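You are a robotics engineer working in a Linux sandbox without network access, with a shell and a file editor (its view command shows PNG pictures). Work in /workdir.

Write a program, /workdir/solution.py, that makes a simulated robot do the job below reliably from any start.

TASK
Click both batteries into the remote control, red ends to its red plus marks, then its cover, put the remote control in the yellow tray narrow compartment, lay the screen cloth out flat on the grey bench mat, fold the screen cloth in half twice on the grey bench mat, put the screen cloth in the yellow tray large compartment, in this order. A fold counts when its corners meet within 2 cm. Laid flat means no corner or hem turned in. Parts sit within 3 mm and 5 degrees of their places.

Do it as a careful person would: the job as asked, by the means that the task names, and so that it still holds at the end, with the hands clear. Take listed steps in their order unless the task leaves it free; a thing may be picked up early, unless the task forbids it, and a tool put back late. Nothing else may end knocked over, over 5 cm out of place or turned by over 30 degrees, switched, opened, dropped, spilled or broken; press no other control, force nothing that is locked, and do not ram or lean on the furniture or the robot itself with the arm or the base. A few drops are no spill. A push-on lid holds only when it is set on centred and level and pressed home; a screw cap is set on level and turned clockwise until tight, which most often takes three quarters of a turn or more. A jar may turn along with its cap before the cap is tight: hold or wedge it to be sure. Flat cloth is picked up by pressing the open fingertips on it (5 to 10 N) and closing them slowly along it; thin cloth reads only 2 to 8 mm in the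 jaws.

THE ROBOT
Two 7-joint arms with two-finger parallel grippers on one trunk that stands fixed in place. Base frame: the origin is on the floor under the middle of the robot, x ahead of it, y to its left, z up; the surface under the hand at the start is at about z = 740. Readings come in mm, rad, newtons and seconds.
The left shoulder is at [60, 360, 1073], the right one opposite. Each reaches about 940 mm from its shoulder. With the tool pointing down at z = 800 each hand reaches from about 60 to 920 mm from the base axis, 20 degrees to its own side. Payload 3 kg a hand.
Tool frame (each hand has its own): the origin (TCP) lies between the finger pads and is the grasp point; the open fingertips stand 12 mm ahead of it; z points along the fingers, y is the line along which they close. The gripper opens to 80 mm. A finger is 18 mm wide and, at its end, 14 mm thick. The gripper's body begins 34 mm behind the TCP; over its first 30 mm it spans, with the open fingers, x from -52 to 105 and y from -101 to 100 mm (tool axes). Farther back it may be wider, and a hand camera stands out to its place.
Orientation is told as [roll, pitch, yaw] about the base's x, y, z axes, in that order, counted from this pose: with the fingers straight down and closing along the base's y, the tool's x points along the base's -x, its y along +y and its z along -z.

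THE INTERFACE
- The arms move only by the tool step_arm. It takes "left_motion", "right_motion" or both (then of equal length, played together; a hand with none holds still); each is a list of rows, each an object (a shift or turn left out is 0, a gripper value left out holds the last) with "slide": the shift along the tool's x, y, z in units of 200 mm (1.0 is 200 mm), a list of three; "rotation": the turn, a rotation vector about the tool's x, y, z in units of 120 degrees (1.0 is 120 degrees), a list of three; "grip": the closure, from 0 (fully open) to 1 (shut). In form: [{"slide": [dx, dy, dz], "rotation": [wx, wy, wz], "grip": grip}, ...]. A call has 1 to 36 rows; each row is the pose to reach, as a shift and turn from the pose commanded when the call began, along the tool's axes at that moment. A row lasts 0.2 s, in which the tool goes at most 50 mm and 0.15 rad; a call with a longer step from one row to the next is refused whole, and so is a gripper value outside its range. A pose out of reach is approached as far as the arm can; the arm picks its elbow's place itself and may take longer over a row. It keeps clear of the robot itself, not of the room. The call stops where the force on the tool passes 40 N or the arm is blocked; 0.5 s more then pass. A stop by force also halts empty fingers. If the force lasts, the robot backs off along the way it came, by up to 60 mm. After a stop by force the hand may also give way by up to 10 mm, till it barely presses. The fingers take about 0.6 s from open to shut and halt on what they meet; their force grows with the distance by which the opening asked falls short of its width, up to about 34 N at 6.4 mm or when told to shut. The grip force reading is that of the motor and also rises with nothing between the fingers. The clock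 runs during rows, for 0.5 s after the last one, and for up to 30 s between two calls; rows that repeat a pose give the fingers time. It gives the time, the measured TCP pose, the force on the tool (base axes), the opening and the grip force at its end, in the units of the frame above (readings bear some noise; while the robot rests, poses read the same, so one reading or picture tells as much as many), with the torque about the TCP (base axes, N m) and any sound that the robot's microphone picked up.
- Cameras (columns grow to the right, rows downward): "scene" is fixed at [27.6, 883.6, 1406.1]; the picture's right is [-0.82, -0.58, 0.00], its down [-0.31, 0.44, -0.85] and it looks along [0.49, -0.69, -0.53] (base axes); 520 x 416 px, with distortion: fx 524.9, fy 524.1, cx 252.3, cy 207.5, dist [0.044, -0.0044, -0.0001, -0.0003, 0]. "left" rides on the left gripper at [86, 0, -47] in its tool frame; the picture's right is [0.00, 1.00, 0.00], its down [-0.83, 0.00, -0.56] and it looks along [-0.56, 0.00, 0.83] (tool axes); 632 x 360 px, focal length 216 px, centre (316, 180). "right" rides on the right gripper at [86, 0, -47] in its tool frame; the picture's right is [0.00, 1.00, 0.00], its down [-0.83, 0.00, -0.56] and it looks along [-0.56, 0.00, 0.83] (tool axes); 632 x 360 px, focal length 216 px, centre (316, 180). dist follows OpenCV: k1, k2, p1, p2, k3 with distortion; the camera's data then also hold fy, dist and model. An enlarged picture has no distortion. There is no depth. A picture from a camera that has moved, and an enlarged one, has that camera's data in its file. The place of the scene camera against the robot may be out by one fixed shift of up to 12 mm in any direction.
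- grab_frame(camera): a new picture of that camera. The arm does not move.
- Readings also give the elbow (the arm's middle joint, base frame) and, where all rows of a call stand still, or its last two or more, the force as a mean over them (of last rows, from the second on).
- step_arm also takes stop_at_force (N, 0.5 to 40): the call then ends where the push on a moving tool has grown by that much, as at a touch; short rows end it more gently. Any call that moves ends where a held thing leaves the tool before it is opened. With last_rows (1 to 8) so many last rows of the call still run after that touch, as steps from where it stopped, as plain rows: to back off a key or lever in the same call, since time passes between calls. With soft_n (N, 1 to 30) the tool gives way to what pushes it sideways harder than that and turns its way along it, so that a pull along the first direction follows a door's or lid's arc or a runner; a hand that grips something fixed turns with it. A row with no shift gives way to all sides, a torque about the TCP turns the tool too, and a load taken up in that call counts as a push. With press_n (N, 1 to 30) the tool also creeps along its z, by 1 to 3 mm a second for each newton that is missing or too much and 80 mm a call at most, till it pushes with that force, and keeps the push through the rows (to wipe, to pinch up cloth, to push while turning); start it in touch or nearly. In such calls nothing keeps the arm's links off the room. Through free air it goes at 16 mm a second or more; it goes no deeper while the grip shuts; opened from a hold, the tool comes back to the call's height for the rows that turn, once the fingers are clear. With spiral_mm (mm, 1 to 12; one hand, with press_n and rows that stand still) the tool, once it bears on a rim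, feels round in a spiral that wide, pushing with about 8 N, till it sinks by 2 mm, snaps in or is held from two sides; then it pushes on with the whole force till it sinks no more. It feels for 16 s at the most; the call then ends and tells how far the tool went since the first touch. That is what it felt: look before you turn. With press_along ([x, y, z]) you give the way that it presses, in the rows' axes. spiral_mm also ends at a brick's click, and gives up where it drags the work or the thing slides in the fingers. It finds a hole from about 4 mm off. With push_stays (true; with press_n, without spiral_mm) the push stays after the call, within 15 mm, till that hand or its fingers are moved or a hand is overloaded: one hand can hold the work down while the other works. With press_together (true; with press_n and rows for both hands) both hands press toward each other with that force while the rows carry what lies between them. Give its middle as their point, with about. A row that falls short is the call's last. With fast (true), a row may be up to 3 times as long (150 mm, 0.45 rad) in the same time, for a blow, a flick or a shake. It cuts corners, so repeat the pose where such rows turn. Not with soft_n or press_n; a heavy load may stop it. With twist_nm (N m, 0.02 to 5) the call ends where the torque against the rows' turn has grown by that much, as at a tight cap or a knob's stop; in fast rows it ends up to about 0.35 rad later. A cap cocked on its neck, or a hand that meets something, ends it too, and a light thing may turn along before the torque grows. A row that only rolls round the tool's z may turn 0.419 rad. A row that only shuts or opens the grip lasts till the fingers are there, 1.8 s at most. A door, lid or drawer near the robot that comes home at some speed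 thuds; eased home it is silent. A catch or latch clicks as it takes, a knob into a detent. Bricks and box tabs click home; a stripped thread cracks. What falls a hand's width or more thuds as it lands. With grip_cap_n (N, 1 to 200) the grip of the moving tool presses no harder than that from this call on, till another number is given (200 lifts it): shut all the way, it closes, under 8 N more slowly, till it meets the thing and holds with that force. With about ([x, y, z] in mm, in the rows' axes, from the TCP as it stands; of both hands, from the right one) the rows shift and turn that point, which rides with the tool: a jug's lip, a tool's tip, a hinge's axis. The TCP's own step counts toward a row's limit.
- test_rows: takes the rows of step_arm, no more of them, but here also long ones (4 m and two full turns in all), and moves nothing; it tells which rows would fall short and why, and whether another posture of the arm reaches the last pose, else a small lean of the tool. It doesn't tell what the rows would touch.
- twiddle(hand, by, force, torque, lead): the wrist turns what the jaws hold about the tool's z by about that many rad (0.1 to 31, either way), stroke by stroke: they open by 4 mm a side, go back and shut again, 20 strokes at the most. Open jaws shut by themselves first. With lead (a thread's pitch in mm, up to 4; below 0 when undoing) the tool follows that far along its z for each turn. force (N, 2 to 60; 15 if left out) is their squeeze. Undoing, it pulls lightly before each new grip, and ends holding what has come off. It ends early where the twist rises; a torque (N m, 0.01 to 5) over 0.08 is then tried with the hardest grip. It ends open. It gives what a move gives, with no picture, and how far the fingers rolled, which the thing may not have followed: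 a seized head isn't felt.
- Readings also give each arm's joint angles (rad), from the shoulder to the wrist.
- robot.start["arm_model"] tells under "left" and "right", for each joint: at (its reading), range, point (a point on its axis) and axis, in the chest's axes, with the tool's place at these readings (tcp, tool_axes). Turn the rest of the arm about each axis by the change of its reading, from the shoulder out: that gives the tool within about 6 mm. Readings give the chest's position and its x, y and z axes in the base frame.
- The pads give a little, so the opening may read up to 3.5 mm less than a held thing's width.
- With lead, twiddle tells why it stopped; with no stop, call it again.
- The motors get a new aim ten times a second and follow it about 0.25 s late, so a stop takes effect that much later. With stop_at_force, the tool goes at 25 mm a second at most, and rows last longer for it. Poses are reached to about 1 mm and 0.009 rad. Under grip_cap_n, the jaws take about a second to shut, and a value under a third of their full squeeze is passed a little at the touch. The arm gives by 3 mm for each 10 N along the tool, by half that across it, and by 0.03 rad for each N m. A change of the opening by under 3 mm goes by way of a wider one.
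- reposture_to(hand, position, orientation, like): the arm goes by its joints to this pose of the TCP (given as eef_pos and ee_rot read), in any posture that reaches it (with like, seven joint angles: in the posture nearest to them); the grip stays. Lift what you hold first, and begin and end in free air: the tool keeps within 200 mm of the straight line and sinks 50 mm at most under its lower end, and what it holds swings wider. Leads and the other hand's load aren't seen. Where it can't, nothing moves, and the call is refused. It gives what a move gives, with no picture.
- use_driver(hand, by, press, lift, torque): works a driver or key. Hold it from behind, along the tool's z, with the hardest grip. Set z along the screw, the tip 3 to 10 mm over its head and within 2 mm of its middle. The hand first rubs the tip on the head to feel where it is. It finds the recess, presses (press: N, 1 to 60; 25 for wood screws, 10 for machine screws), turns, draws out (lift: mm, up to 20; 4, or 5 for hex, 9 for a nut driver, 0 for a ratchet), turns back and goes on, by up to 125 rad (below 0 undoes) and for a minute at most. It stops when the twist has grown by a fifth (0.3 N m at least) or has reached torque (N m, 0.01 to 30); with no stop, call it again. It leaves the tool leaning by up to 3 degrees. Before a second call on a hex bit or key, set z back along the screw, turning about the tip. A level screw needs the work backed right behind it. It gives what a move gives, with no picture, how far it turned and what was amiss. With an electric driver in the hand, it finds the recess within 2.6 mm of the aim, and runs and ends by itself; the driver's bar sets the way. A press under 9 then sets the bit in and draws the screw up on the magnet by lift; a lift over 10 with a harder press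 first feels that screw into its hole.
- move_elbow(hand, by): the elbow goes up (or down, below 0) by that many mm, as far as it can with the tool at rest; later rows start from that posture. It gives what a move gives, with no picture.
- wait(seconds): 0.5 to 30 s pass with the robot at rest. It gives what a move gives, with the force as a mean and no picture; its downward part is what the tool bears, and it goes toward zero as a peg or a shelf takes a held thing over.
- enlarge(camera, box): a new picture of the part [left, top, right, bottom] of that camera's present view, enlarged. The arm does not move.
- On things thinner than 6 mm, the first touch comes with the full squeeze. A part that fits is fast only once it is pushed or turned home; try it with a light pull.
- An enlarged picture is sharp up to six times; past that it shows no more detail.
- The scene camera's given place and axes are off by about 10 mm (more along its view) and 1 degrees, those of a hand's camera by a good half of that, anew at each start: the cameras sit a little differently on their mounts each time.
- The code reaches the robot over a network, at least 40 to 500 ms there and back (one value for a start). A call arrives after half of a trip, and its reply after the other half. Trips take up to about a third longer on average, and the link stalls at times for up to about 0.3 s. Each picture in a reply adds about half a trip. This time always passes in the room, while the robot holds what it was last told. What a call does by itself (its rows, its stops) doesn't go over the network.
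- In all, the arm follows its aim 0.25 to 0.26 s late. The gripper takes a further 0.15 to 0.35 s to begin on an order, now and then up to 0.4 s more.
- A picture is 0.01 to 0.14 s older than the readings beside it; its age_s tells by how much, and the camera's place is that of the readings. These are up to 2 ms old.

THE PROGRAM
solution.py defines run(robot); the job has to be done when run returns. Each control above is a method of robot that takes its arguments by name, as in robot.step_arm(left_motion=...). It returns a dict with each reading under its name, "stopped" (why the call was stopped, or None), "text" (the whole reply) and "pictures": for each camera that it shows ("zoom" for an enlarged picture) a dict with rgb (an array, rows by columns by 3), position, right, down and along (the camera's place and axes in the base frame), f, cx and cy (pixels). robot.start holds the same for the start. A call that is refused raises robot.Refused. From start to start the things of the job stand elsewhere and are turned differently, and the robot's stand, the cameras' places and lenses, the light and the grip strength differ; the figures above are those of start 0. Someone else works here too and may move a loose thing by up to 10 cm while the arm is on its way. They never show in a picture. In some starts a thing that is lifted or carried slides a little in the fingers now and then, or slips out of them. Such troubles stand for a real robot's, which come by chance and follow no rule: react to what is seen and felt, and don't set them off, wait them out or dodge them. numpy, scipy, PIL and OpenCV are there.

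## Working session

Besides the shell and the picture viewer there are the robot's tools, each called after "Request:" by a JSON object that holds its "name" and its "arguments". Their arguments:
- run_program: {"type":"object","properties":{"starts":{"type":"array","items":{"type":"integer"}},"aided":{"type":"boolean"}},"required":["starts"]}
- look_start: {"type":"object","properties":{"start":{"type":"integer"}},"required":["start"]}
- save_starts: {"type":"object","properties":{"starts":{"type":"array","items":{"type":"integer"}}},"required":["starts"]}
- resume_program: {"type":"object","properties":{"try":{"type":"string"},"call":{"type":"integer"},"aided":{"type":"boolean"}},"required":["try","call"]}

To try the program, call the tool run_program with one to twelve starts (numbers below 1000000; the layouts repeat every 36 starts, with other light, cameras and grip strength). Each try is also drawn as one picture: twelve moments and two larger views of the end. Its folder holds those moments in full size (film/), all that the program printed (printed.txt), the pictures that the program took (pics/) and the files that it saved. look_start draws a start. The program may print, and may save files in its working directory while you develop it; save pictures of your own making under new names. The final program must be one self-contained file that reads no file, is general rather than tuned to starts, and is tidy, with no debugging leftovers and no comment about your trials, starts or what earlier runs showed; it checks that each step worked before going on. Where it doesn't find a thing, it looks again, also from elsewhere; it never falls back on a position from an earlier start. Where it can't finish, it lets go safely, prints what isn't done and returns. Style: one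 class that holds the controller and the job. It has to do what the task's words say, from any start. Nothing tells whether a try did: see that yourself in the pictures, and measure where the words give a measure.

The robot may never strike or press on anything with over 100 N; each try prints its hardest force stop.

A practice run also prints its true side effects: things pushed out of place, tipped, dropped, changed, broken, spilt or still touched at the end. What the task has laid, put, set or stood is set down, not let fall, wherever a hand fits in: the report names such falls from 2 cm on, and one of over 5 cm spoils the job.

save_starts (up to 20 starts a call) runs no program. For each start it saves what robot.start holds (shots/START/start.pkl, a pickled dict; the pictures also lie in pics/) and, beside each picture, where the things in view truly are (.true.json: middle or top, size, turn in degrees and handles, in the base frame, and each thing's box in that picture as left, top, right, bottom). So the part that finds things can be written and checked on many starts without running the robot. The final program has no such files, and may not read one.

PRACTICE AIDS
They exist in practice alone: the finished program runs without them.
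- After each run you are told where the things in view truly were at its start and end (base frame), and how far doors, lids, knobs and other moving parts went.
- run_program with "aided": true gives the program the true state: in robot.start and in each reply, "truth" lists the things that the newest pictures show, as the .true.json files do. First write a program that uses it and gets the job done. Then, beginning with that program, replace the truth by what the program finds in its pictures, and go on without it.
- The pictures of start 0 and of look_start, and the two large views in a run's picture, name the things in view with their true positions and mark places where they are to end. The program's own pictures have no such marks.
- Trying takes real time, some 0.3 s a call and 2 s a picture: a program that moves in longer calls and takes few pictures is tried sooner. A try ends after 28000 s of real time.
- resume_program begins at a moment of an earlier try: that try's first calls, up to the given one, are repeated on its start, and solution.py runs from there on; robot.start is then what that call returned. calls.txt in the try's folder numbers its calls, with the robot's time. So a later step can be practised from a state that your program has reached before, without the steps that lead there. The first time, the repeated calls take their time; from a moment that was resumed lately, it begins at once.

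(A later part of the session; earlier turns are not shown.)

```bash
cd /workdir && cat src/c_see.py
```

```text
    def sample(self, view, image, xy, z):
        """The image's values at these places on the level plane at height z; nan outside the view."""
        xy = np.asarray(xy, float)
        pixels = self.project(view, np.concatenate([xy, np.full(xy.shape[:-1] + (1,), z)], -1))
        return map_coordinates(np.float32(image), np.moveaxis(pixels[..., ::-1], -1, 0), order=1, cval=np.nan)

    def patches(self, view, mask, z, least):
        """The mask's whole patches of at least that area, as boxes on the level plane at height z, largest first."""
        contours, family = cv2.findContours(np.uint8(mask), cv2.RETR_CCOMP, cv2.CHAIN_APPROX_NONE)
        outlines = [np.float32(self.locate(view, contour[:, 0], z)) for index, contour in enumerate(contours)
                    if family[0, index, 3] < 0 and len(contour) > 12
                    and ((contour > 0) & (contour < np.array(mask.shape[::-1]) - 1)).all()]
        boxes = [box_round(outline) for outline in outlines if cv2.contourArea(outline) > least]
        return sorted(boxes, key=lambda patch: -patch.area)

    def snap(self, layers, guess, size, z, rounds):
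        """Shifts and turns a rectangle to where the (view, image) layers rise most on the way out across its sides.

        Each round gives a step in mm, how many steps it shifts, and how many it turns.
        """
        points, normals = rim_of(size, size.sum() / 60)
        centre, yaw = guess.centre, guess.yaw
        for step, shifts, turns in rounds:
            centres = centre + grid(shifts * step, shifts * step, step).reshape(-1, 1, 2)
            yaws = yaw + np.arange(-turns, turns + 1) * step / np.linalg.norm(size / 2)
            rims = [points + way * (0.7 * step + 0.3) * normals for way in (1, -1)]
            rises = np.array([[np.subtract(*(self.sample(view, image, centres + turn(rim, angle), z) for rim in rims))
                               for angle in yaws] for view, image in layers])
            scores = np.clip(np.nan_to_num(rises), -0.1, 0.25).max(0).mean(-1)
            best = np.unravel_index(scores.argmax(), scores.shape)
            centre, yaw = centres[best[1], 0], yaws[best[0]]
        return SimpleNamespace(centre=centre, yaw=yaw, size=size, z=z, score=scores.max())

    def at_height(self, view, thing, z, new_z):
        """Moves a thing that was taken to lie at height z to the height where it really lies."""
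        place = self.camera(view)[0]
        thing.centre = place[:2] + (thing.centre - place[:2]) * (place[2] - new_z) / (place[2] - z)
        thing.z = new_z
        return thing

    def height_by_size(self, view, z, ratio):
        """The height of a thing that looks `ratio` times its size when taken to lie at height z."""
        camera_z = self.camera(view)[0][2]
        return camera_z - (camera_z - z) / ratio

    @staticmethod
    def floor_at(height, floors):
        """The floor that is at about this height, else the height itself."""
        nearest = min(floors, key=lambda floor: abs(floor - height))
        return nearest if height < nearest + 4.5 else min(height, TABLE + 45)

    def spot(self, view, colour, z):
        """Roughly where the largest patch of that colour lies, though it may be partly hidden."""
        count, _, stats, middles = cv2.connectedComponentsWithStats(np.uint8(coloured(view, colour)))
        if count < 2 or stats[1:, cv2.CC_STAT_AREA].max() < 2500:
            return None
        return box(self.locate(view, middles[1 + stats[1:, cv2.CC_STAT_AREA].argmax()], z), 0.0, z)

    def find_remote(self, view):
        """The remote control, by its label and its two red plus marks. Its yaw points from the bay to the label."""
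        top = BOARD_TOP + REMOTE_SIZE[2]
        model = LABEL_PLACE - PLUS_PLACES.mean(0)
        for level in (1.05, 0.85, 1.3):
            for label in self.patches(view, view.tones.brightness > level, top, 600):
                if np.abs(label.size - LABEL_SIZE).max() > 6:
                    continue
                for yaw in (label.yaw, label.yaw + np.pi):
                    areas = [label.centre + turn(grid(9, 8, 0.4) + plus - LABEL_PLACE, yaw) for plus in PLUS_PLACES]
                    reds = [np.nan_to_num(self.sample(view, view.tones.redness, area, top)) for area in areas]
                    if not 0.015 < min(red.mean() for red in reds) <= max(red.mean() for red in reds) < 0.35:
                        continue
                    marks = np.mean([np.average(area, (0, 1), np.dstack([red, red])) for area, red in zip(areas, reds)], 0)
                    height = self.height_by_size(view, top, np.linalg.norm(label.centre - marks) / np.linalg.norm(model))
                    remote = SimpleNamespace(centre=marks, yaw=angle_of(label.centre - marks) - angle_of(model), view=view)
                    remote.floor = self.floor_at(height - REMOTE_SIZE[2], (TABLE, TRAY_FLOOR, BOARD_TOP))
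                    self.at_height(view, remote, top, remote.floor + REMOTE_SIZE[2])
                    remote.centre = remote.centre - turn(PLUS_PLACES.mean(0), remote.yaw)
                    return remote
        return None

    def find_batteries(self, view, z=BOARD_TOP + BATTERY_RADIUS):
        """The batteries in view, taken to lie at height z. Their yaws point to their red ends."""
        blue, red = (cv2.morphologyEx(np.uint8(coloured(view, colour)), cv2.MORPH_CLOSE, np.ones((3, 3)))
                     for colour in ("blue", "red"))
        ends, found = self.patches(view, red, z, 90), []
        for body in self.patches(view, blue, z, 280):
            misfits = [np.linalg.norm(np.abs(turn(end.centre - body.centre, -body.yaw)) - [BATTERY_SIZE[0] / 2, 0]) for end in ends]
            if min(misfits, default=np.inf) < 6:
                end = ends[np.argmin(misfits)]
                battery = box_round(np.r_[body.outline, end.outline])
                battery.yaw, battery.z = wrap(battery.yaw, angle_of(end.centre - body.centre), np.pi), z
                battery.centre = battery.centre + 0.7 * heading(battery.yaw)
                if np.abs(battery.size - BATTERY_SIZE).max() < 10:
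                    found.append(battery)
        return found

    def find_loose_battery(self, view):
        """Of the batteries that lie in no slot, the one nearest to where the last was."""
        seated = self.remote.floor + SEATED
        loose = [battery for battery in self.find_batteries(view, seated) if self.slot_of(battery) is None]
        for battery in loose:
            height = self.height_by_size(view, seated, battery.size[0] / BATTERY_SIZE[0]) - BATTERY_RADIUS
            self.at_height(view, battery, seated, self.floor_at(height, (TABLE, BOARD_TOP)) + BATTERY_RADIUS)
        return min(loose, key=lambda battery: np.linalg.norm(battery.centre - self.battery.centre), default=None)

    def find_cover(self, view):
        for level in (0.65, 0.75, 0.55, 0.9, 0.45):
            for cover in self.patches(view, view.tones.brightness < level, BOARD_TOP + COVER_SIZE[2], 2200):
                if np.abs(cover.size - COVER_SIZE[:2] - 2).max() < 9 and cover.area > 0.88 * cover.size.prod():
                    z = (BOARD_TOP if self.board and gap_to(self.board, cover.centre) < 0 else TABLE) + COVER_SIZE[2]
                    self.at_height(view, cover, BOARD_TOP + COVER_SIZE[2], z)
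                    return self.snap([(view, view.tones.brightness)], cover, COVER_SIZE[:2], z, [(1.2, 4, 2), (0.2, 5, 4)])
        return None

    def find_board(self, view, guess):
        board = self.snap([(view, -view.tones.brightness)], guess, BOARD_SIZE, BOARD_TOP, [(6, 20, 10), (2, 3, 3), (0.7, 3, 3)])
        return board if board.score > 0.05 else None

    def find_mat(self, views):
        """The grey mat lies square to the robot, between paler or coloured surfaces."""
        layers = [(view, view.tones.brightness + view.tones.saturation) for view in views]
        mat = self.snap(layers, box([500, 100], 0, TABLE), MAT_SIZE, TABLE, [(5, 36, 0), (2.5, 3, 0)])
        return mat if mat.score > 0.07 else None

    def find_cloth(self, view):
        """The largest orange patch on the mat."""
        for patch in self.patches(view, coloured(view, "orange"), TABLE + 2, 9000):
            if gap_to(self.mat, patch.centre) < 0:
                patch.z, patch.view = TABLE + 2, view
                return patch
        return None

    def find_tray(self, view):
        """The tray, if all of it is in view. Its yaw points to the narrow compartment."""
        for patch in self.patches(view, coloured(view, "yellow"), TRAY_RIM, 0.7 * TRAY_SIZE.prod()):
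            if np.abs(patch.size - TRAY_SIZE).max() < 12:
                across = grid(12, 80, 1.0) + [DIVIDER, 0]
                yaws = (patch.yaw, patch.yaw + np.pi)
                profiles = [np.nanmedian(self.sample(view, view.tones.brightness, patch.centre + turn(across, yaw),
                                                     TRAY_RIM - 5), 0) for yaw in yaws]
                patch.yaw, patch.z = yaws[np.argmax(np.ptp(profiles, axis=1))], TRAY_RIM
                return patch
        return None

    def view_of(self, hand, target, distance, reach, yaw=None):
        """A view from straight above, with the target a little beyond the middle and so clear of the fingers."""
        facing = self.arm_heading(hand, target)
        yaw = facing if yaw is None else wrap(yaw, facing, np.pi)
        beside = np.r_[heading(yaw) * max(0, reach - 0.33 * distance), 0]
        self.travel({hand: self.viewpoint(target + beside, distance, yaw)})
        return self.picture(hand, target, reach)

    def seek(self, name, finder, distance=165, reach=55):
        """Looks at a thing from close by. Where it is not at its last place, searches for it from higher up."""
        guess = getattr(self, name)
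        places = [guess.centre + offset for offset in ([0, 0], [0, 170], [0, -170], [-90, 60], [90, -60], [0, 380])]
        for _ in range(12):
            target = np.r_[guess.centre, guess.z]
            found = finder(self.view_of(self.hand_for(target), target, distance, reach, guess.yaw + np.pi / 2))
            if found and np.linalg.norm(found.centre - guess.centre) < 0.08 * distance:
                setattr(self, name, found)
                return found
            while not found and places:
                target = np.r_[np.clip(places.pop(0), [340, -450], [660, 550]), guess.z]
                found = finder(self.view_of(self.hand_for(target), target, max(distance, 320), reach + 130))
            if not found:
                break
            guess = found
        raise Unfinished(f"the {name} is not to be found")
```

```bash
cd /workdir && cat src/d_remote.py
```

```text
    # ---- getting ready ----

    def calibrate(self, hand, target):
        """Finds how the hand's camera sits on its mount, from five views of a thing that shows detail."""
        facing = self.arm_heading(hand, target)
        for swing in (0.9, 0.6):
            views = []
            for yaw, pitch, distance, shift in ((0, NADIR, 260, (0, 0)), (swing, NADIR, 200, (0, 60)), (0, 0.15, 190, (0, 0)),
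                                                (-swing, NADIR, 200, (0, -60)), (0, NADIR, 190, (60, 0))):
                middle = target + np.r_[turn(shift, facing + yaw), 0]
                self.travel({hand: self.viewpoint(middle, distance, facing + yaw, pitch)})
                views.append(self.picture(hand, target, 95))
            lens = self.fit_lens(views)
            if lens is not None:
                self.lens[hand] = lens
                return

    def survey(self):
        """Finds all the things of the job roughly, and calibrates both cameras on them."""
        for x, shift in ((520, 0), (600, 30), (540, -110), (430, 110)):
            targets = {"left": np.array([x, 280 + shift, TABLE]), "right": np.array([x, -200 + shift, TABLE])}
            self.travel({hand: self.viewpoint(target, 370, 0) for hand, target in targets.items()})
            left, right = self.picture("left"), self.picture("right")
            near = self.picture("right", targets["right"], 210)
            self.mat = self.find_mat([left, right])
            self.tray = self.find_tray(left) or self.spot(left, "yellow", TRAY_RIM)
            self.cloth = self.mat and (self.find_cloth(left) or self.find_cloth(right))
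            self.battery = next(iter(self.find_batteries(near)), None)
            self.board = self.battery and self.find_board(near, self.battery)
            if self.mat and self.tray and self.cloth and self.board:
                break
        else:
            raise Unfinished("the things of the job are not all to be found")
        self.calibrate("left", np.r_[self.cloth.centre, TABLE + 15])
        self.see_tray()
        self.calibrate("right", np.r_[self.board.centre, TABLE + 15])
        self.mat = self.find_mat([left, right]) or self.mat
        self.board = self.find_board(near, self.board) or self.board
        self.remote = self.find_remote(near) or self.board
        self.cover = self.find_cover(near) or self.board

    def free_place(self, size, near, yaws, hands):
        """A place on the mat, close to `near` and within the hands' reach, with room for a thing of that size."""
        places = (self.mat.centre + grid(220, 440, 10)).reshape(-1, 2)
        reach = np.array([min(self.reach_margin(hand, place) for hand in hands) for place in places])
        scores = []
        for yaw in yaws:
            points = places[:, None] + turn(rim_of(size, 20)[0], yaw)
            room = np.min([gap_to(thing, points) for thing in (self.board, self.tray, self.cloth)]
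                          + [30 - gap_to(self.mat, points)], 0).min(1)
            scores.append(np.minimum(np.minimum(room, reach), 20) - 0.02 * np.linalg.norm(places - near, axis=1))
        best = np.unravel_index(np.argmax(scores), np.shape(scores))
        return box(places[best[1]], yaws[best[0]], TABLE)

    # ---- handling rigid things ----

    def ways_to_carry(self, thing, goal):
        """Each hand's ways to take the thing to the goal, as (margin in mm, hand, half turn of the grip), best first."""
        ways = [(min(self.reach_margin(hand, [thing.centre, goal.centre]), 30 + 5 * (hand == "right"),
                     *(200 * self.wrist_margin(hand, end.centre, end.yaw + flip) - 20 for end in (thing, goal))), hand, flip)
                for hand in HANDS for flip in (0, np.pi)]
        return sorted(ways, reverse=True)

    def tool_at(self, hand, thing, z, flip=0.0):
        return pose(thing.centre, z, self.wrist_yaw(hand, thing.centre, thing.yaw + flip))

    def grasp(self, hand, tool, width):
        """Closes the jaws at the pose. Tells whether they hold something of that width; if not, they let go."""
        if not self.travel({hand: raised(tool, 30)}, opening=width + 14, height=805):
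            return False
        self.move({hand: tool}, step=10, stop_at_force=8)
        if np.abs(self.aim[hand] - tool)[:3].max() < 4:
            self.jaws([hand], [0, 0])
            if self.holds(hand, width):
                return True
        self.let_go(hand, width + 14)
        return False

    def holds(self, hand, width):
        return -4 < self.opening(hand) - width < 2.5

    def carry(self, hand, tool, height, width):
        """Takes what the hand holds slowly to over the pose, at that height. Tells whether it is still held."""
        over = np.r_[tool[:2], height, tool[3:]]
        reached = self.move({hand: [np.r_[self.aim[hand][:2], height, self.aim[hand][3:]], over]}, step=16)
        return reached and self.holds(hand, width)

    def lower(self, hand, tool, start, beyond, force=5):
        """Lowers what the hand holds until it touches, and gives how far over the pose that was."""
        self.move({hand: raised(tool, start)}, step=10, stop_at_force=12)
        self.move({hand: raised(tool, -beyond)}, step=2.5, stop_at_force=force)
        return self.measured(hand)[2] - tool[2]

    def let_go(self, hand, opening):
        self.jaws([hand], [opening] * 2)
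        self.move({hand: raised(self.aim[hand], 30)}, step=15)

    def set_down(self, hand, tool, height, width):
        if self.carry(hand, tool, height, width) or self.holds(hand, width):
            self.lower(hand, np.r_[self.aim[hand][:2], tool[2], self.aim[hand][3:]], 12, 14)
        self.let_go(hand, width + 6)

    def true_up(self, view, tool):
        """The pose, corrected for how far the hand stands off its aim as its camera's data tell."""
        return tool - np.r_[(view.tool - self.aim[view.hand])[:2], 0, 0, 0, 0]

    def press(self, xy, top, yaw, force):
        """Presses a part down with the shut fingertips, and gives how far over `top` it then stands."""
        hand = self.hand_to_touch(xy)
        tool = pose(xy, top + TIP, self.wrist_yaw(hand, xy, yaw, np.pi))
        if not self.travel({hand: raised(tool, 18)}, opening=0, height=805):
            return np.inf
        self.move({hand: raised(tool, -0.35 * force)}, step=2.5, stop_at_force=force)
        over = self.measured(hand)[2] - tool[2]
        self.move({hand: raised(self.aim[hand], 25)})
        return over

    # ---- the remote control ----

    def see_remote(self):
        return self.seek("remote", self.find_remote, reach=72)

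    def on_remote(self, local):
        return box(self.remote.centre + turn(local, self.remote.yaw), self.remote.yaw, self.remote.floor)

    def slot_of(self, battery):
        """The slot in which the battery lies with its red end to the plus mark, if any."""
        for index, slot in enumerate(SLOTS):
            offset = turn(battery.centre - self.on_remote(slot).centre, -self.remote.yaw)
            if (np.abs(offset) < [4.5, 2.5]).all() and abs(wrap(battery.yaw - self.remote.yaw)) < 0.12:
                return index
        return None

    def sits_well(self, view, depth, flip):
        """Whether the red end of the held battery still begins where it should between the fingers."""
        spots = [[-np.cos(flip) * (RED_FROM + shift), aside, depth - BATTERY_RADIUS]
                 for shift in (6, -6) for aside in (-3, 0, 3)]
        reds = [self.sample(view, coloured(view, "red"), [spot[:2]], spot[2])[0]
                for spot in view.tool[:3] + spots @ axes_of(view.tool).T]
        return max(reds[:3]) > 0.5 > max(reds[3:])

    def insert_battery(self, slot, tilt):
        """Lays a loose battery in the slot, with the hand tilted away from the other slot by that angle."""
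        battery = self.seek("battery", self.find_loose_battery)
        goal = self.on_remote(slot)
        width, depth = 2 * BATTERY_RADIUS, 8.5 if tilt else 7.5
        height = max(goal.z + REMOTE_SIZE[2], battery.z) + depth + 13
        margin, hand, flip = self.ways_to_carry(battery, goal)[0]
        direct = margin > -15
        if not direct:
            hands = [max(HANDS, key=lambda hand: self.reach_margin(hand, end.centre)) for end in (battery, goal)]
            goal = self.free_place(np.array([60.0, 60.0]), battery.centre, [goal.yaw + np.pi / 2], hands)
            margin, hand, flip = self.ways_to_carry(battery, goal)[0]
        grip = self.tool_at(hand, battery, battery.z + depth, flip)
        if not self.grasp(hand, grip, width):
            return
        if not direct:
            self.battery = goal
            return self.set_down(hand, self.tool_at(hand, goal, goal.z + BATTERY_RADIUS + depth, flip), height, width)
        tool = self.tool_at(hand, goal, goal.z + SEATED + 4.5, flip)
        tool[3] = -tilt * np.sign(slot[1]) * np.cos(flip)
        tool[:3] -= axes_of(tool)[:, 2] * depth
        if self.carry(hand, tool, height, width):
            view = self.picture(hand)
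            if self.sits_well(view, depth, flip) and -2.5 < self.lower(hand, self.true_up(view, tool), 12, 5) < 9:
                return self.let_go(hand, width + 6)
        self.set_down(hand, grip, height, width)

    def uncover_bay(self):
        """Where a wrinkle of the cloth lies over the bay, lifts it back."""
        for _ in range(4):
            remote = self.see_remote()
            around = (self.on_remote(BAY).centre + turn(grid(25, 26, 2), remote.yaw)).reshape(-1, 2)
            covered = self.sample(remote.view, coloured(remote.view, "orange"), around, remote.z) > 0.5
            if covered.mean() < 0.05:
                return
            way = wrap(remote.yaw, angle_of(self.cloth.centre - around.mean(0)), np.pi / 2)
            place = around[covered].mean(0) + 32 * heading(way)
            hand = self.hand_to_touch(place)
            tool = pose(place, remote.z - 8, self.wrist_yaw(hand, place, way, np.pi))
            self.travel({hand: raised(tool, 45)}, opening=60)
            self.move({hand: tool}, step=10, stop_at_force=6)
            self.jaws([hand], [0, 0])
            self.move({hand: [tool + np.r_[shift * heading(way), lift, 0, 0, 0] for shift, lift in ((0, 25), (45, 25), (45, 8))]},
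                      step=10)
            self.let_go(hand, 60)

    def fit_batteries(self):
        self.uncover_bay()
        pressed = set()
        for _ in range(16):
            remote = self.see_remote()
            filled = {self.slot_of(battery) for battery in self.find_batteries(remote.view, remote.floor + SEATED)} - {None}
            pressed &= filled
            if len(pressed) == len(SLOTS):
                return
            if filled - pressed:
                index = min(filled - pressed)
                top = remote.floor + SEATED + BATTERY_RADIUS
                if self.press(self.on_remote(SLOTS[index]).centre, top, remote.yaw, 20) < 1.2:
                    pressed.add(index)
            else:
                outward = [np.linalg.norm(self.on_remote(slot * [1, 11]).centre - self.cloth.centre) for slot in SLOTS]
                index = min({0, 1} - filled, key=outward.__getitem__)
                self.insert_battery(SLOTS[index], 0.35 * len(filled))
        raise Unfinished("the batteries do not click in")

    def feel_on(self, hand, tool):
        """Shifts the held cover bit by bit toward the wall that it stands on, till it sinks. Gives how far over it ends."""
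        for step in np.linspace(0.8, 0.4, 12):
            self.jaws([hand], [0] * 4, press_n=7)
            over = self.measured(hand)[2] - tool[2]
            if over < 6 or not self.holds(hand, COVER_SIZE[1]):
                break
            moment = self.reading[hand + "_moment"]
            way = angle_of([-moment[1], moment[0]]) if over < 14 else self.remote.yaw + np.pi
            lifted = raised(self.aim[hand], 4)
            self.move({hand: [lifted] + [lifted + np.r_[step * heading(way), 0, 0, 0, 0]] * 2})
        return over

    def fit_cover(self):
        width = COVER_SIZE[1]
        for _ in range(7):
            cover = self.seek("cover", self.find_cover)
            remote = self.see_remote()
            goal = self.on_remote(BAY)
            cover.yaw = wrap(cover.yaw, goal.yaw, np.pi)
            _, hand, flip = self.ways_to_carry(cover, goal)[0]
            grip = self.tool_at(hand, cover, cover.z - 1, flip)
            if not self.grasp(hand, grip, width):
                continue
            tool = self.tool_at(hand, goal, remote.z - 1, flip)
            if self.carry(hand, tool, tool[2] + 25, width):
                over = self.lower(hand, self.true_up(self.picture(hand), tool), 23, 6, force=6)
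                if over > 7:
                    over = self.feel_on(hand, tool)
                if -3 < over < 7:
                    self.let_go(hand, width + 12)
                    self.see_remote()
                    if abs(self.press(self.on_remote(BAY).centre, remote.z, remote.yaw, 25)) < 1.8:
                        return
                    continue
            self.set_down(hand, grip, tool[2] + 25, width)
        raise Unfinished("the cover does not click on")

    def see_tray(self):
        return self.seek("tray", self.find_tray, distance=400, reach=170)

    def in_tray(self, along):
        return box(self.tray.centre + along * heading(self.tray.yaw), self.tray.yaw + np.pi / 2, TRAY_FLOOR)

    def move_remote(self, goal):
        """Sets the remote control down at the goal, either way round, or as far on the way as one hand can."""
        remote, width = self.remote, REMOTE_SIZE[1]
        goals = [box(goal.centre, goal.yaw + end, goal.z) for end in (0, np.pi)]
        (margin, hand, flip), goal = max(((self.ways_to_carry(remote, goal)[0], goal) for goal in goals), key=lambda way: way[0][0])
        if margin < -15:
            goal = self.free_place(REMOTE_SIZE[:2] + [0, 50], goal.centre, [0, np.pi / 4, np.pi / 2, -np.pi / 4], HANDS)
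            goals = [box(goal.centre, goal.yaw + end, goal.z) for end in (0, np.pi)]
            (margin, hand, flip), goal = max(((self.ways_to_carry(remote, goal)[0], goal) for goal in goals), key=lambda way: way[0][0])
        rise = REMOTE_SIZE[2] - 3
        if self.grasp(hand, self.tool_at(hand, remote, remote.floor + rise, flip), width):
            self.set_down(hand, self.tool_at(hand, goal, goal.z + rise, flip), TABLE + 48 + rise, width)
            self.remote = box(self.aim[hand], goal.yaw, goal.z + REMOTE_SIZE[2])

    def stow_remote(self):
        for _ in range(8):
            self.see_tray()
            remote, goal = self.see_remote(), self.in_tray(NARROW)
            offset = turn(remote.centre - goal.centre, -goal.yaw)
            if (np.abs(offset) < 20).all() and abs(wrap(remote.yaw - goal.yaw, 0, np.pi)) < 0.2 and remote.floor < TRAY_FLOOR + 6:
                return
            self.move_remote(goal)
        raise Unfinished("the remote control does not go into the tray")

    # ---- the board ----

    def see_board(self):
        return self.seek("board", lambda view: self.find_board(view, self.board), distance=330, reach=140)

    @staticmethod
    def pusher(board, way, distance):
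        """Where the fingers begin and end a push of the board at that angle."""
        back = np.abs(heading(way - board.yaw)) @ board.size / 2 + 9
        return board.centre + np.outer([-back - 12, distance - back], heading(way))

    def push_board(self, way, distance):
        """Slides the board along, with the open fingers behind one of its edges."""
        places = self.pusher(self.board, way, distance)
        hand = self.hand_to_touch(places)
        start, end = (pose(place, TABLE + TIP + 3, self.wrist_yaw(hand, places[0], way, np.pi)) for place in places)
        self.travel({hand: raised(start, 40)}, opening=70)
        self.move({hand: start}, step=10, stop_at_force=8)
        self.move({hand: end}, step=8, stop_at_force=20)
        self.board = box(self.board.centre + distance * heading(way), self.board.yaw, BOARD_TOP, BOARD_SIZE)
        self.move({hand: self.aim[hand] + np.r_[-8 * heading(way), 20, 0, 0, 0]}, step=10)

    def make_room(self):
        """Slides the empty board aside if the flat cloth needs its place. Gives the cloth's site."""
        def merit(push):
            way, distance = push
            moved = box(board.centre + distance * heading(way), board.yaw, BOARD_TOP, BOARD_SIZE)
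            there, back = self.pusher(board, way, distance), self.pusher(moved, way + np.pi, distance)
            margins = [self.reach_margin(self.hand_to_touch(places), places) for places in (there, back)]
            margins += [35 - gap_to(self.mat, back[0]), -50 - gap_to(self.mat, moved.centre)]
            return min(self.cloth_site(moved)[0], CLOTH_ROOM) + 0.3 * min(*margins, 0) - 0.04 * distance

        for attempt in range(3):
            board = self.see_board()
            room, site = self.cloth_site(board)
            if room > CLOTH_ROOM - 4 - 3 * attempt or attempt == 2:
                return site
            self.board_home = self.board_home or board
            away = angle_of(board.centre - site.centre)
            ways = [wrap(board.yaw + quarter, away, np.pi) for quarter in (0, np.pi / 2)]
            self.push_board(*max(product(ways, range(15, 180, 10)), key=merit))

    def restore_board(self):
        home = self.board_home
        for attempt in range(5 if home else 0):
            offset = home.centre - self.see_board().centre
            if np.linalg.norm(offset) < 12 + 5 * attempt:
                return
            way = wrap(home.yaw, angle_of(offset), np.pi / 2)
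            self.push_board(way, offset @ heading(way))
        if home:
            raise Unfinished("the board does not slide back")
```

```bash
cd /workdir && cat dev/build.sh dev/tr.py dev/t9.py dev/ed.py
```

```text
#!/bin/bash
# build.sh tN : experiment build; all prints go to log.txt, only lines starting with '!' are printed
cd /workdir; { cat src/*.py dev/rec.py dev/cx.py; cat <<'P'
import builtins, os
def print(*a, **k):
    s = ' '.join(str(x) for x in a); open('log.txt', 'a').write(s + '\n')
    if s.startswith(('! tray', 'DONE', 'NOT DONE', 'real', 'The job', 'Stopped')): builtins.print(s)
N = int(os.getcwd().split('start')[-1].split('/')[0]) if 'start' in os.getcwd() else 0
P
for f in "$@"; do cat dev/$f.py; done; } > solution.py; python3 -m py_compile solution.py
# tracer: wraps Job methods; everything goes to log.txt
def corners(j): return np.array(j.robot.truth['screen cloth'][0]['own_corners'])
fmt = lambda L: ' '.join('(%d %d)' % tuple(d) for d in np.round(L))
views = {}
def short(x):
    if isinstance(x, SimpleNamespace): return '<%s %.0f>' % (x.centre.round().astype(int).tolist(), np.degrees(x.yaw)) if hasattr(x, 'yaw') else '<v>'
    if isinstance(x, (tuple, list)): return ' '.join(map(short, x))
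    return str(np.round(x, 1)) if isinstance(x, (float, np.ndarray)) else str(x)
def trace(name, before=None, after=None):
    f = getattr(Job, name)
    def g(j, *a, **k):
        n = len(j.robot.log)
        if before: before(j, *a, **k)
        r = f(j, *a, **k)
        if after:
            heard = ''.join(l[2].get('text', '').partition('heard:')[2].partition('\n')[0] for l in j.robot.log[n:])
            s = after(j, r, *a, **k)
            if s is not None: print(' ', name, s, heard)
        return r
    setattr(Job, name, g)
def mark(name): trace(name, before=lambda j, *a: print('#%d %s t%.0f r%.0f' % (len(j.robot.log) - 1, name, j.reading['time_s'], time.time() - T0)))
def gaps(j, tag):
    if not j.robot.truth: views[tag] = (j.cloth, None, j.lens); return print(' ', tag, j.cloth.size.round())
    K = corners(j)[:, :2]; yaw = wrap(j.cloth.yaw, 0, np.pi / 2)
    if tag == 'strip': L = turn(K - K[0], -yaw); print('!', tag, fmt([L[3], L[2] - L[1]]), j.cloth.size.round())
    elif tag != 'flat':
        yaw = wrap(j.cloth.yaw + np.pi / 4, angle_of(K.mean(0) - j.cloth.centre), np.pi / 2)
        print('!', tag, fmt(turn(K[[0, 3, 2, 1]] - K.mean(0), -yaw)), 'max', round(max(np.linalg.norm(a - b) for a in K for b in K)), j.cloth.size.round())
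    views[tag] = (j.cloth, K, j.lens); pickle.dump(views, open('views.pkl', 'wb'))
T0 = time.time()
for n in ('fit_batteries', 'fit_cover', 'stow_remote', 'make_room', 'lay_flat', 'first_fold', 'second_fold', 'square_up', 'carry_cloth', 'restore_board', 'withdraw'): mark(n)
trace('fit_lens', after=lambda j, r, v: None if r is not None else 'FAILED')
trace('grasp', after=lambda j, r, h, t, w: '%s %s %s%s' % (h[0], t[:2].round(), j.opening(h), '' if r else ' FAILED'))
trace('carry', after=lambda j, r, h, *a: None if r else 'FAILED %s %s' % (j.opening(h), extra(j.reading)[-1:]))
trace('sits_well', after=lambda j, r, *a: None if r else 'NO')
trace('lower', after=lambda j, r, *a, **k: short(r))
trace('press', after=lambda j, r, *a: short(r))
trace('jaws', after=lambda j, r, hs, o, **k: None if 'spiral_mm' not in k else 'spiral z%.1f' % j.measured(hs[0])[2])
trace('push_board', after=lambda j, r, w, d: '%.0f %.0f' % (np.degrees(w), d))
trace('see_board', after=lambda j, r: short(r) + ' %.2f room %.0f' % (r.score, j.cloth_site(r)[0]))
trace('is_flat', after=lambda j, r, c, y: '%s %.3f %s' % (r, c.area / CLOTH_SIDE ** 2, j.robot.truth['screen cloth'][0]['lies_open'] if j.robot.truth else ''))
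trace('shut', after=lambda j, r, hs, **k: ' '.join('%s/%.0f' % (j.opening(h), j.reading[h + '_grip_force']) for h in hs))
trace('bare_margin', after=lambda j, r, *a: short(r))
trace('straddle', after=lambda j, r, *a, **k: '%d z%.1f F%.1f' % (r, j.measured('left')[2], j.reading['left_wrist_force'][2]))
trace('first_fold', before=lambda j, *a: gaps(j, 'flat'))
trace('second_fold', before=lambda j, *a: gaps(j, 'strip'))
trace('square_up', before=lambda j, *a: gaps(j, 'quarter'))
trace('carry_cloth', before=lambda j, *a: gaps(j, 'squared'))
trace('stow_cloth', after=lambda j, r: gaps(j, 'tray') or '%s %d' % (turn(j.cloth.centre - j.in_tray(LARGE).centre, -j.tray.yaw).round(), np.degrees(wrap(j.cloth.yaw - j.tray.yaw, 0, np.pi / 2))))
def run(robot): Job(Rec(robot)).work()
v = N // 36 % 6
V = dict(bias=[0.5, 8.5][N // 216 % 2])
_jaws = Job.jaws
def jaws(j, hs, o, **k):
    r = _jaws(j, hs, o, **k)
    if k.get('press_n') == 7:
        h = hs[0]; M = j.reading[h + '_moment']; F = j.reading[h + '_wrist_force']; g = j.on_remote(BAY)
        print('  poke', turn(j.measured(h)[:2] - g.centre, -g.yaw).round(1), 'z%.1f' % (j.measured(h)[2] - j.remote.z + 1), 'F%.0f' % F[2], turn(np.array([-M[1], M[0]]) * 1000 / max(F[2], 1), -g.yaw).round(), 'snap' * ('snap' in j.reading['text']))
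    return r
Job.jaws = jaws
trace('travel', after=lambda j, r, t, **k: None if r else 'FAILED %s' % {h[0]: p.round(1) for h, p in t.items()})
def push(j, way, d):
    j.move({'left': j.aim['left'] + np.r_[d * heading(way), 0, 0, 0, 0]}, step=5, stop_at_force=15)
    j.move({'left': [j.aim['left'] + np.r_[-15 * heading(way), z, 0, 0, 0] for z in (1, 50)]})
def pat(j, c, lead):
    if v == 2:
        for k, (way, side, d) in enumerate(((lead + np.pi / 4, -1, 28), (lead - np.pi / 4, 1, 20))):
            if k: c = j.see_cloth(140)
            e = edge_of(c, c.centre + 48 * heading(way + side * np.pi / 2), way)
            j.stand(e + 15 * heading(way), way, 30); push(j, way + np.pi, d)
    else:
        W, d = {0: (24, 28), 1: (44, 28), 3: (34, 20), 4: (64, 28), 5: (44, 48)}[v]
        j.straddle(c, lead, W); push(j, lead + np.pi, d)
def look(j, tag):
    c = j.see_cloth(140); gaps(j, tag); return c, wrap(c.yaw + np.pi / 4, j.lead, np.pi / 2)
def fold_cloth(j):
    j.first_fold(j.lay_flat(j.make_room())); strip = j.see_cloth(); j.second_fold(strip); j.lead = wrap(strip.yaw, 0, np.pi) - np.pi / 4
    c, lead = look(j, 'q'); pat(j, c, lead)
    c, lead = look(j, 'pat1'); Job._square(j, c, lead)
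    c, lead = look(j, 'sq'); pat(j, c, lead)
Job.fold_cloth = fold_cloth; Job._square = Job.square_up
def run(robot):
    j = Job(Rec(robot))
    for step in (j.survey, j.fit_batteries, j.fit_cover, j.stow_remote, j.fold_cloth, j.stow_cloth, j.restore_board):
        try: step()
        except Unfinished as e: print('NOT DONE', e)
    j.withdraw()
import re
A,B,C,D,E,F=['/workdir/src/'+f for f in ('a_head.py','b_motion.py','c_see.py','d_remote.py','e_cloth.py','f_job.py')]
def sub(f, a, b):
    s=open(f).read()
    if a not in s: print('MISSING', f[13:], a[:80]); return
    open(f,'w').write(s.replace(a,b,1))
def drop(f, pat):
    L=open(f).read().split('\n'); open(f,'w').write('\n'.join(l for l in L if not re.search(pat,l)))
def span(f, a, b, new):
    s=open(f).read()
    if a not in s or (b and b not in s[s.index(a):]): print('MISSING', f[13:], a[:60], b); return
    i=s.index(a); k=s.index(b,i) if b else len(s); open(f,'w').write(s[:i]+new+s[k:])
```

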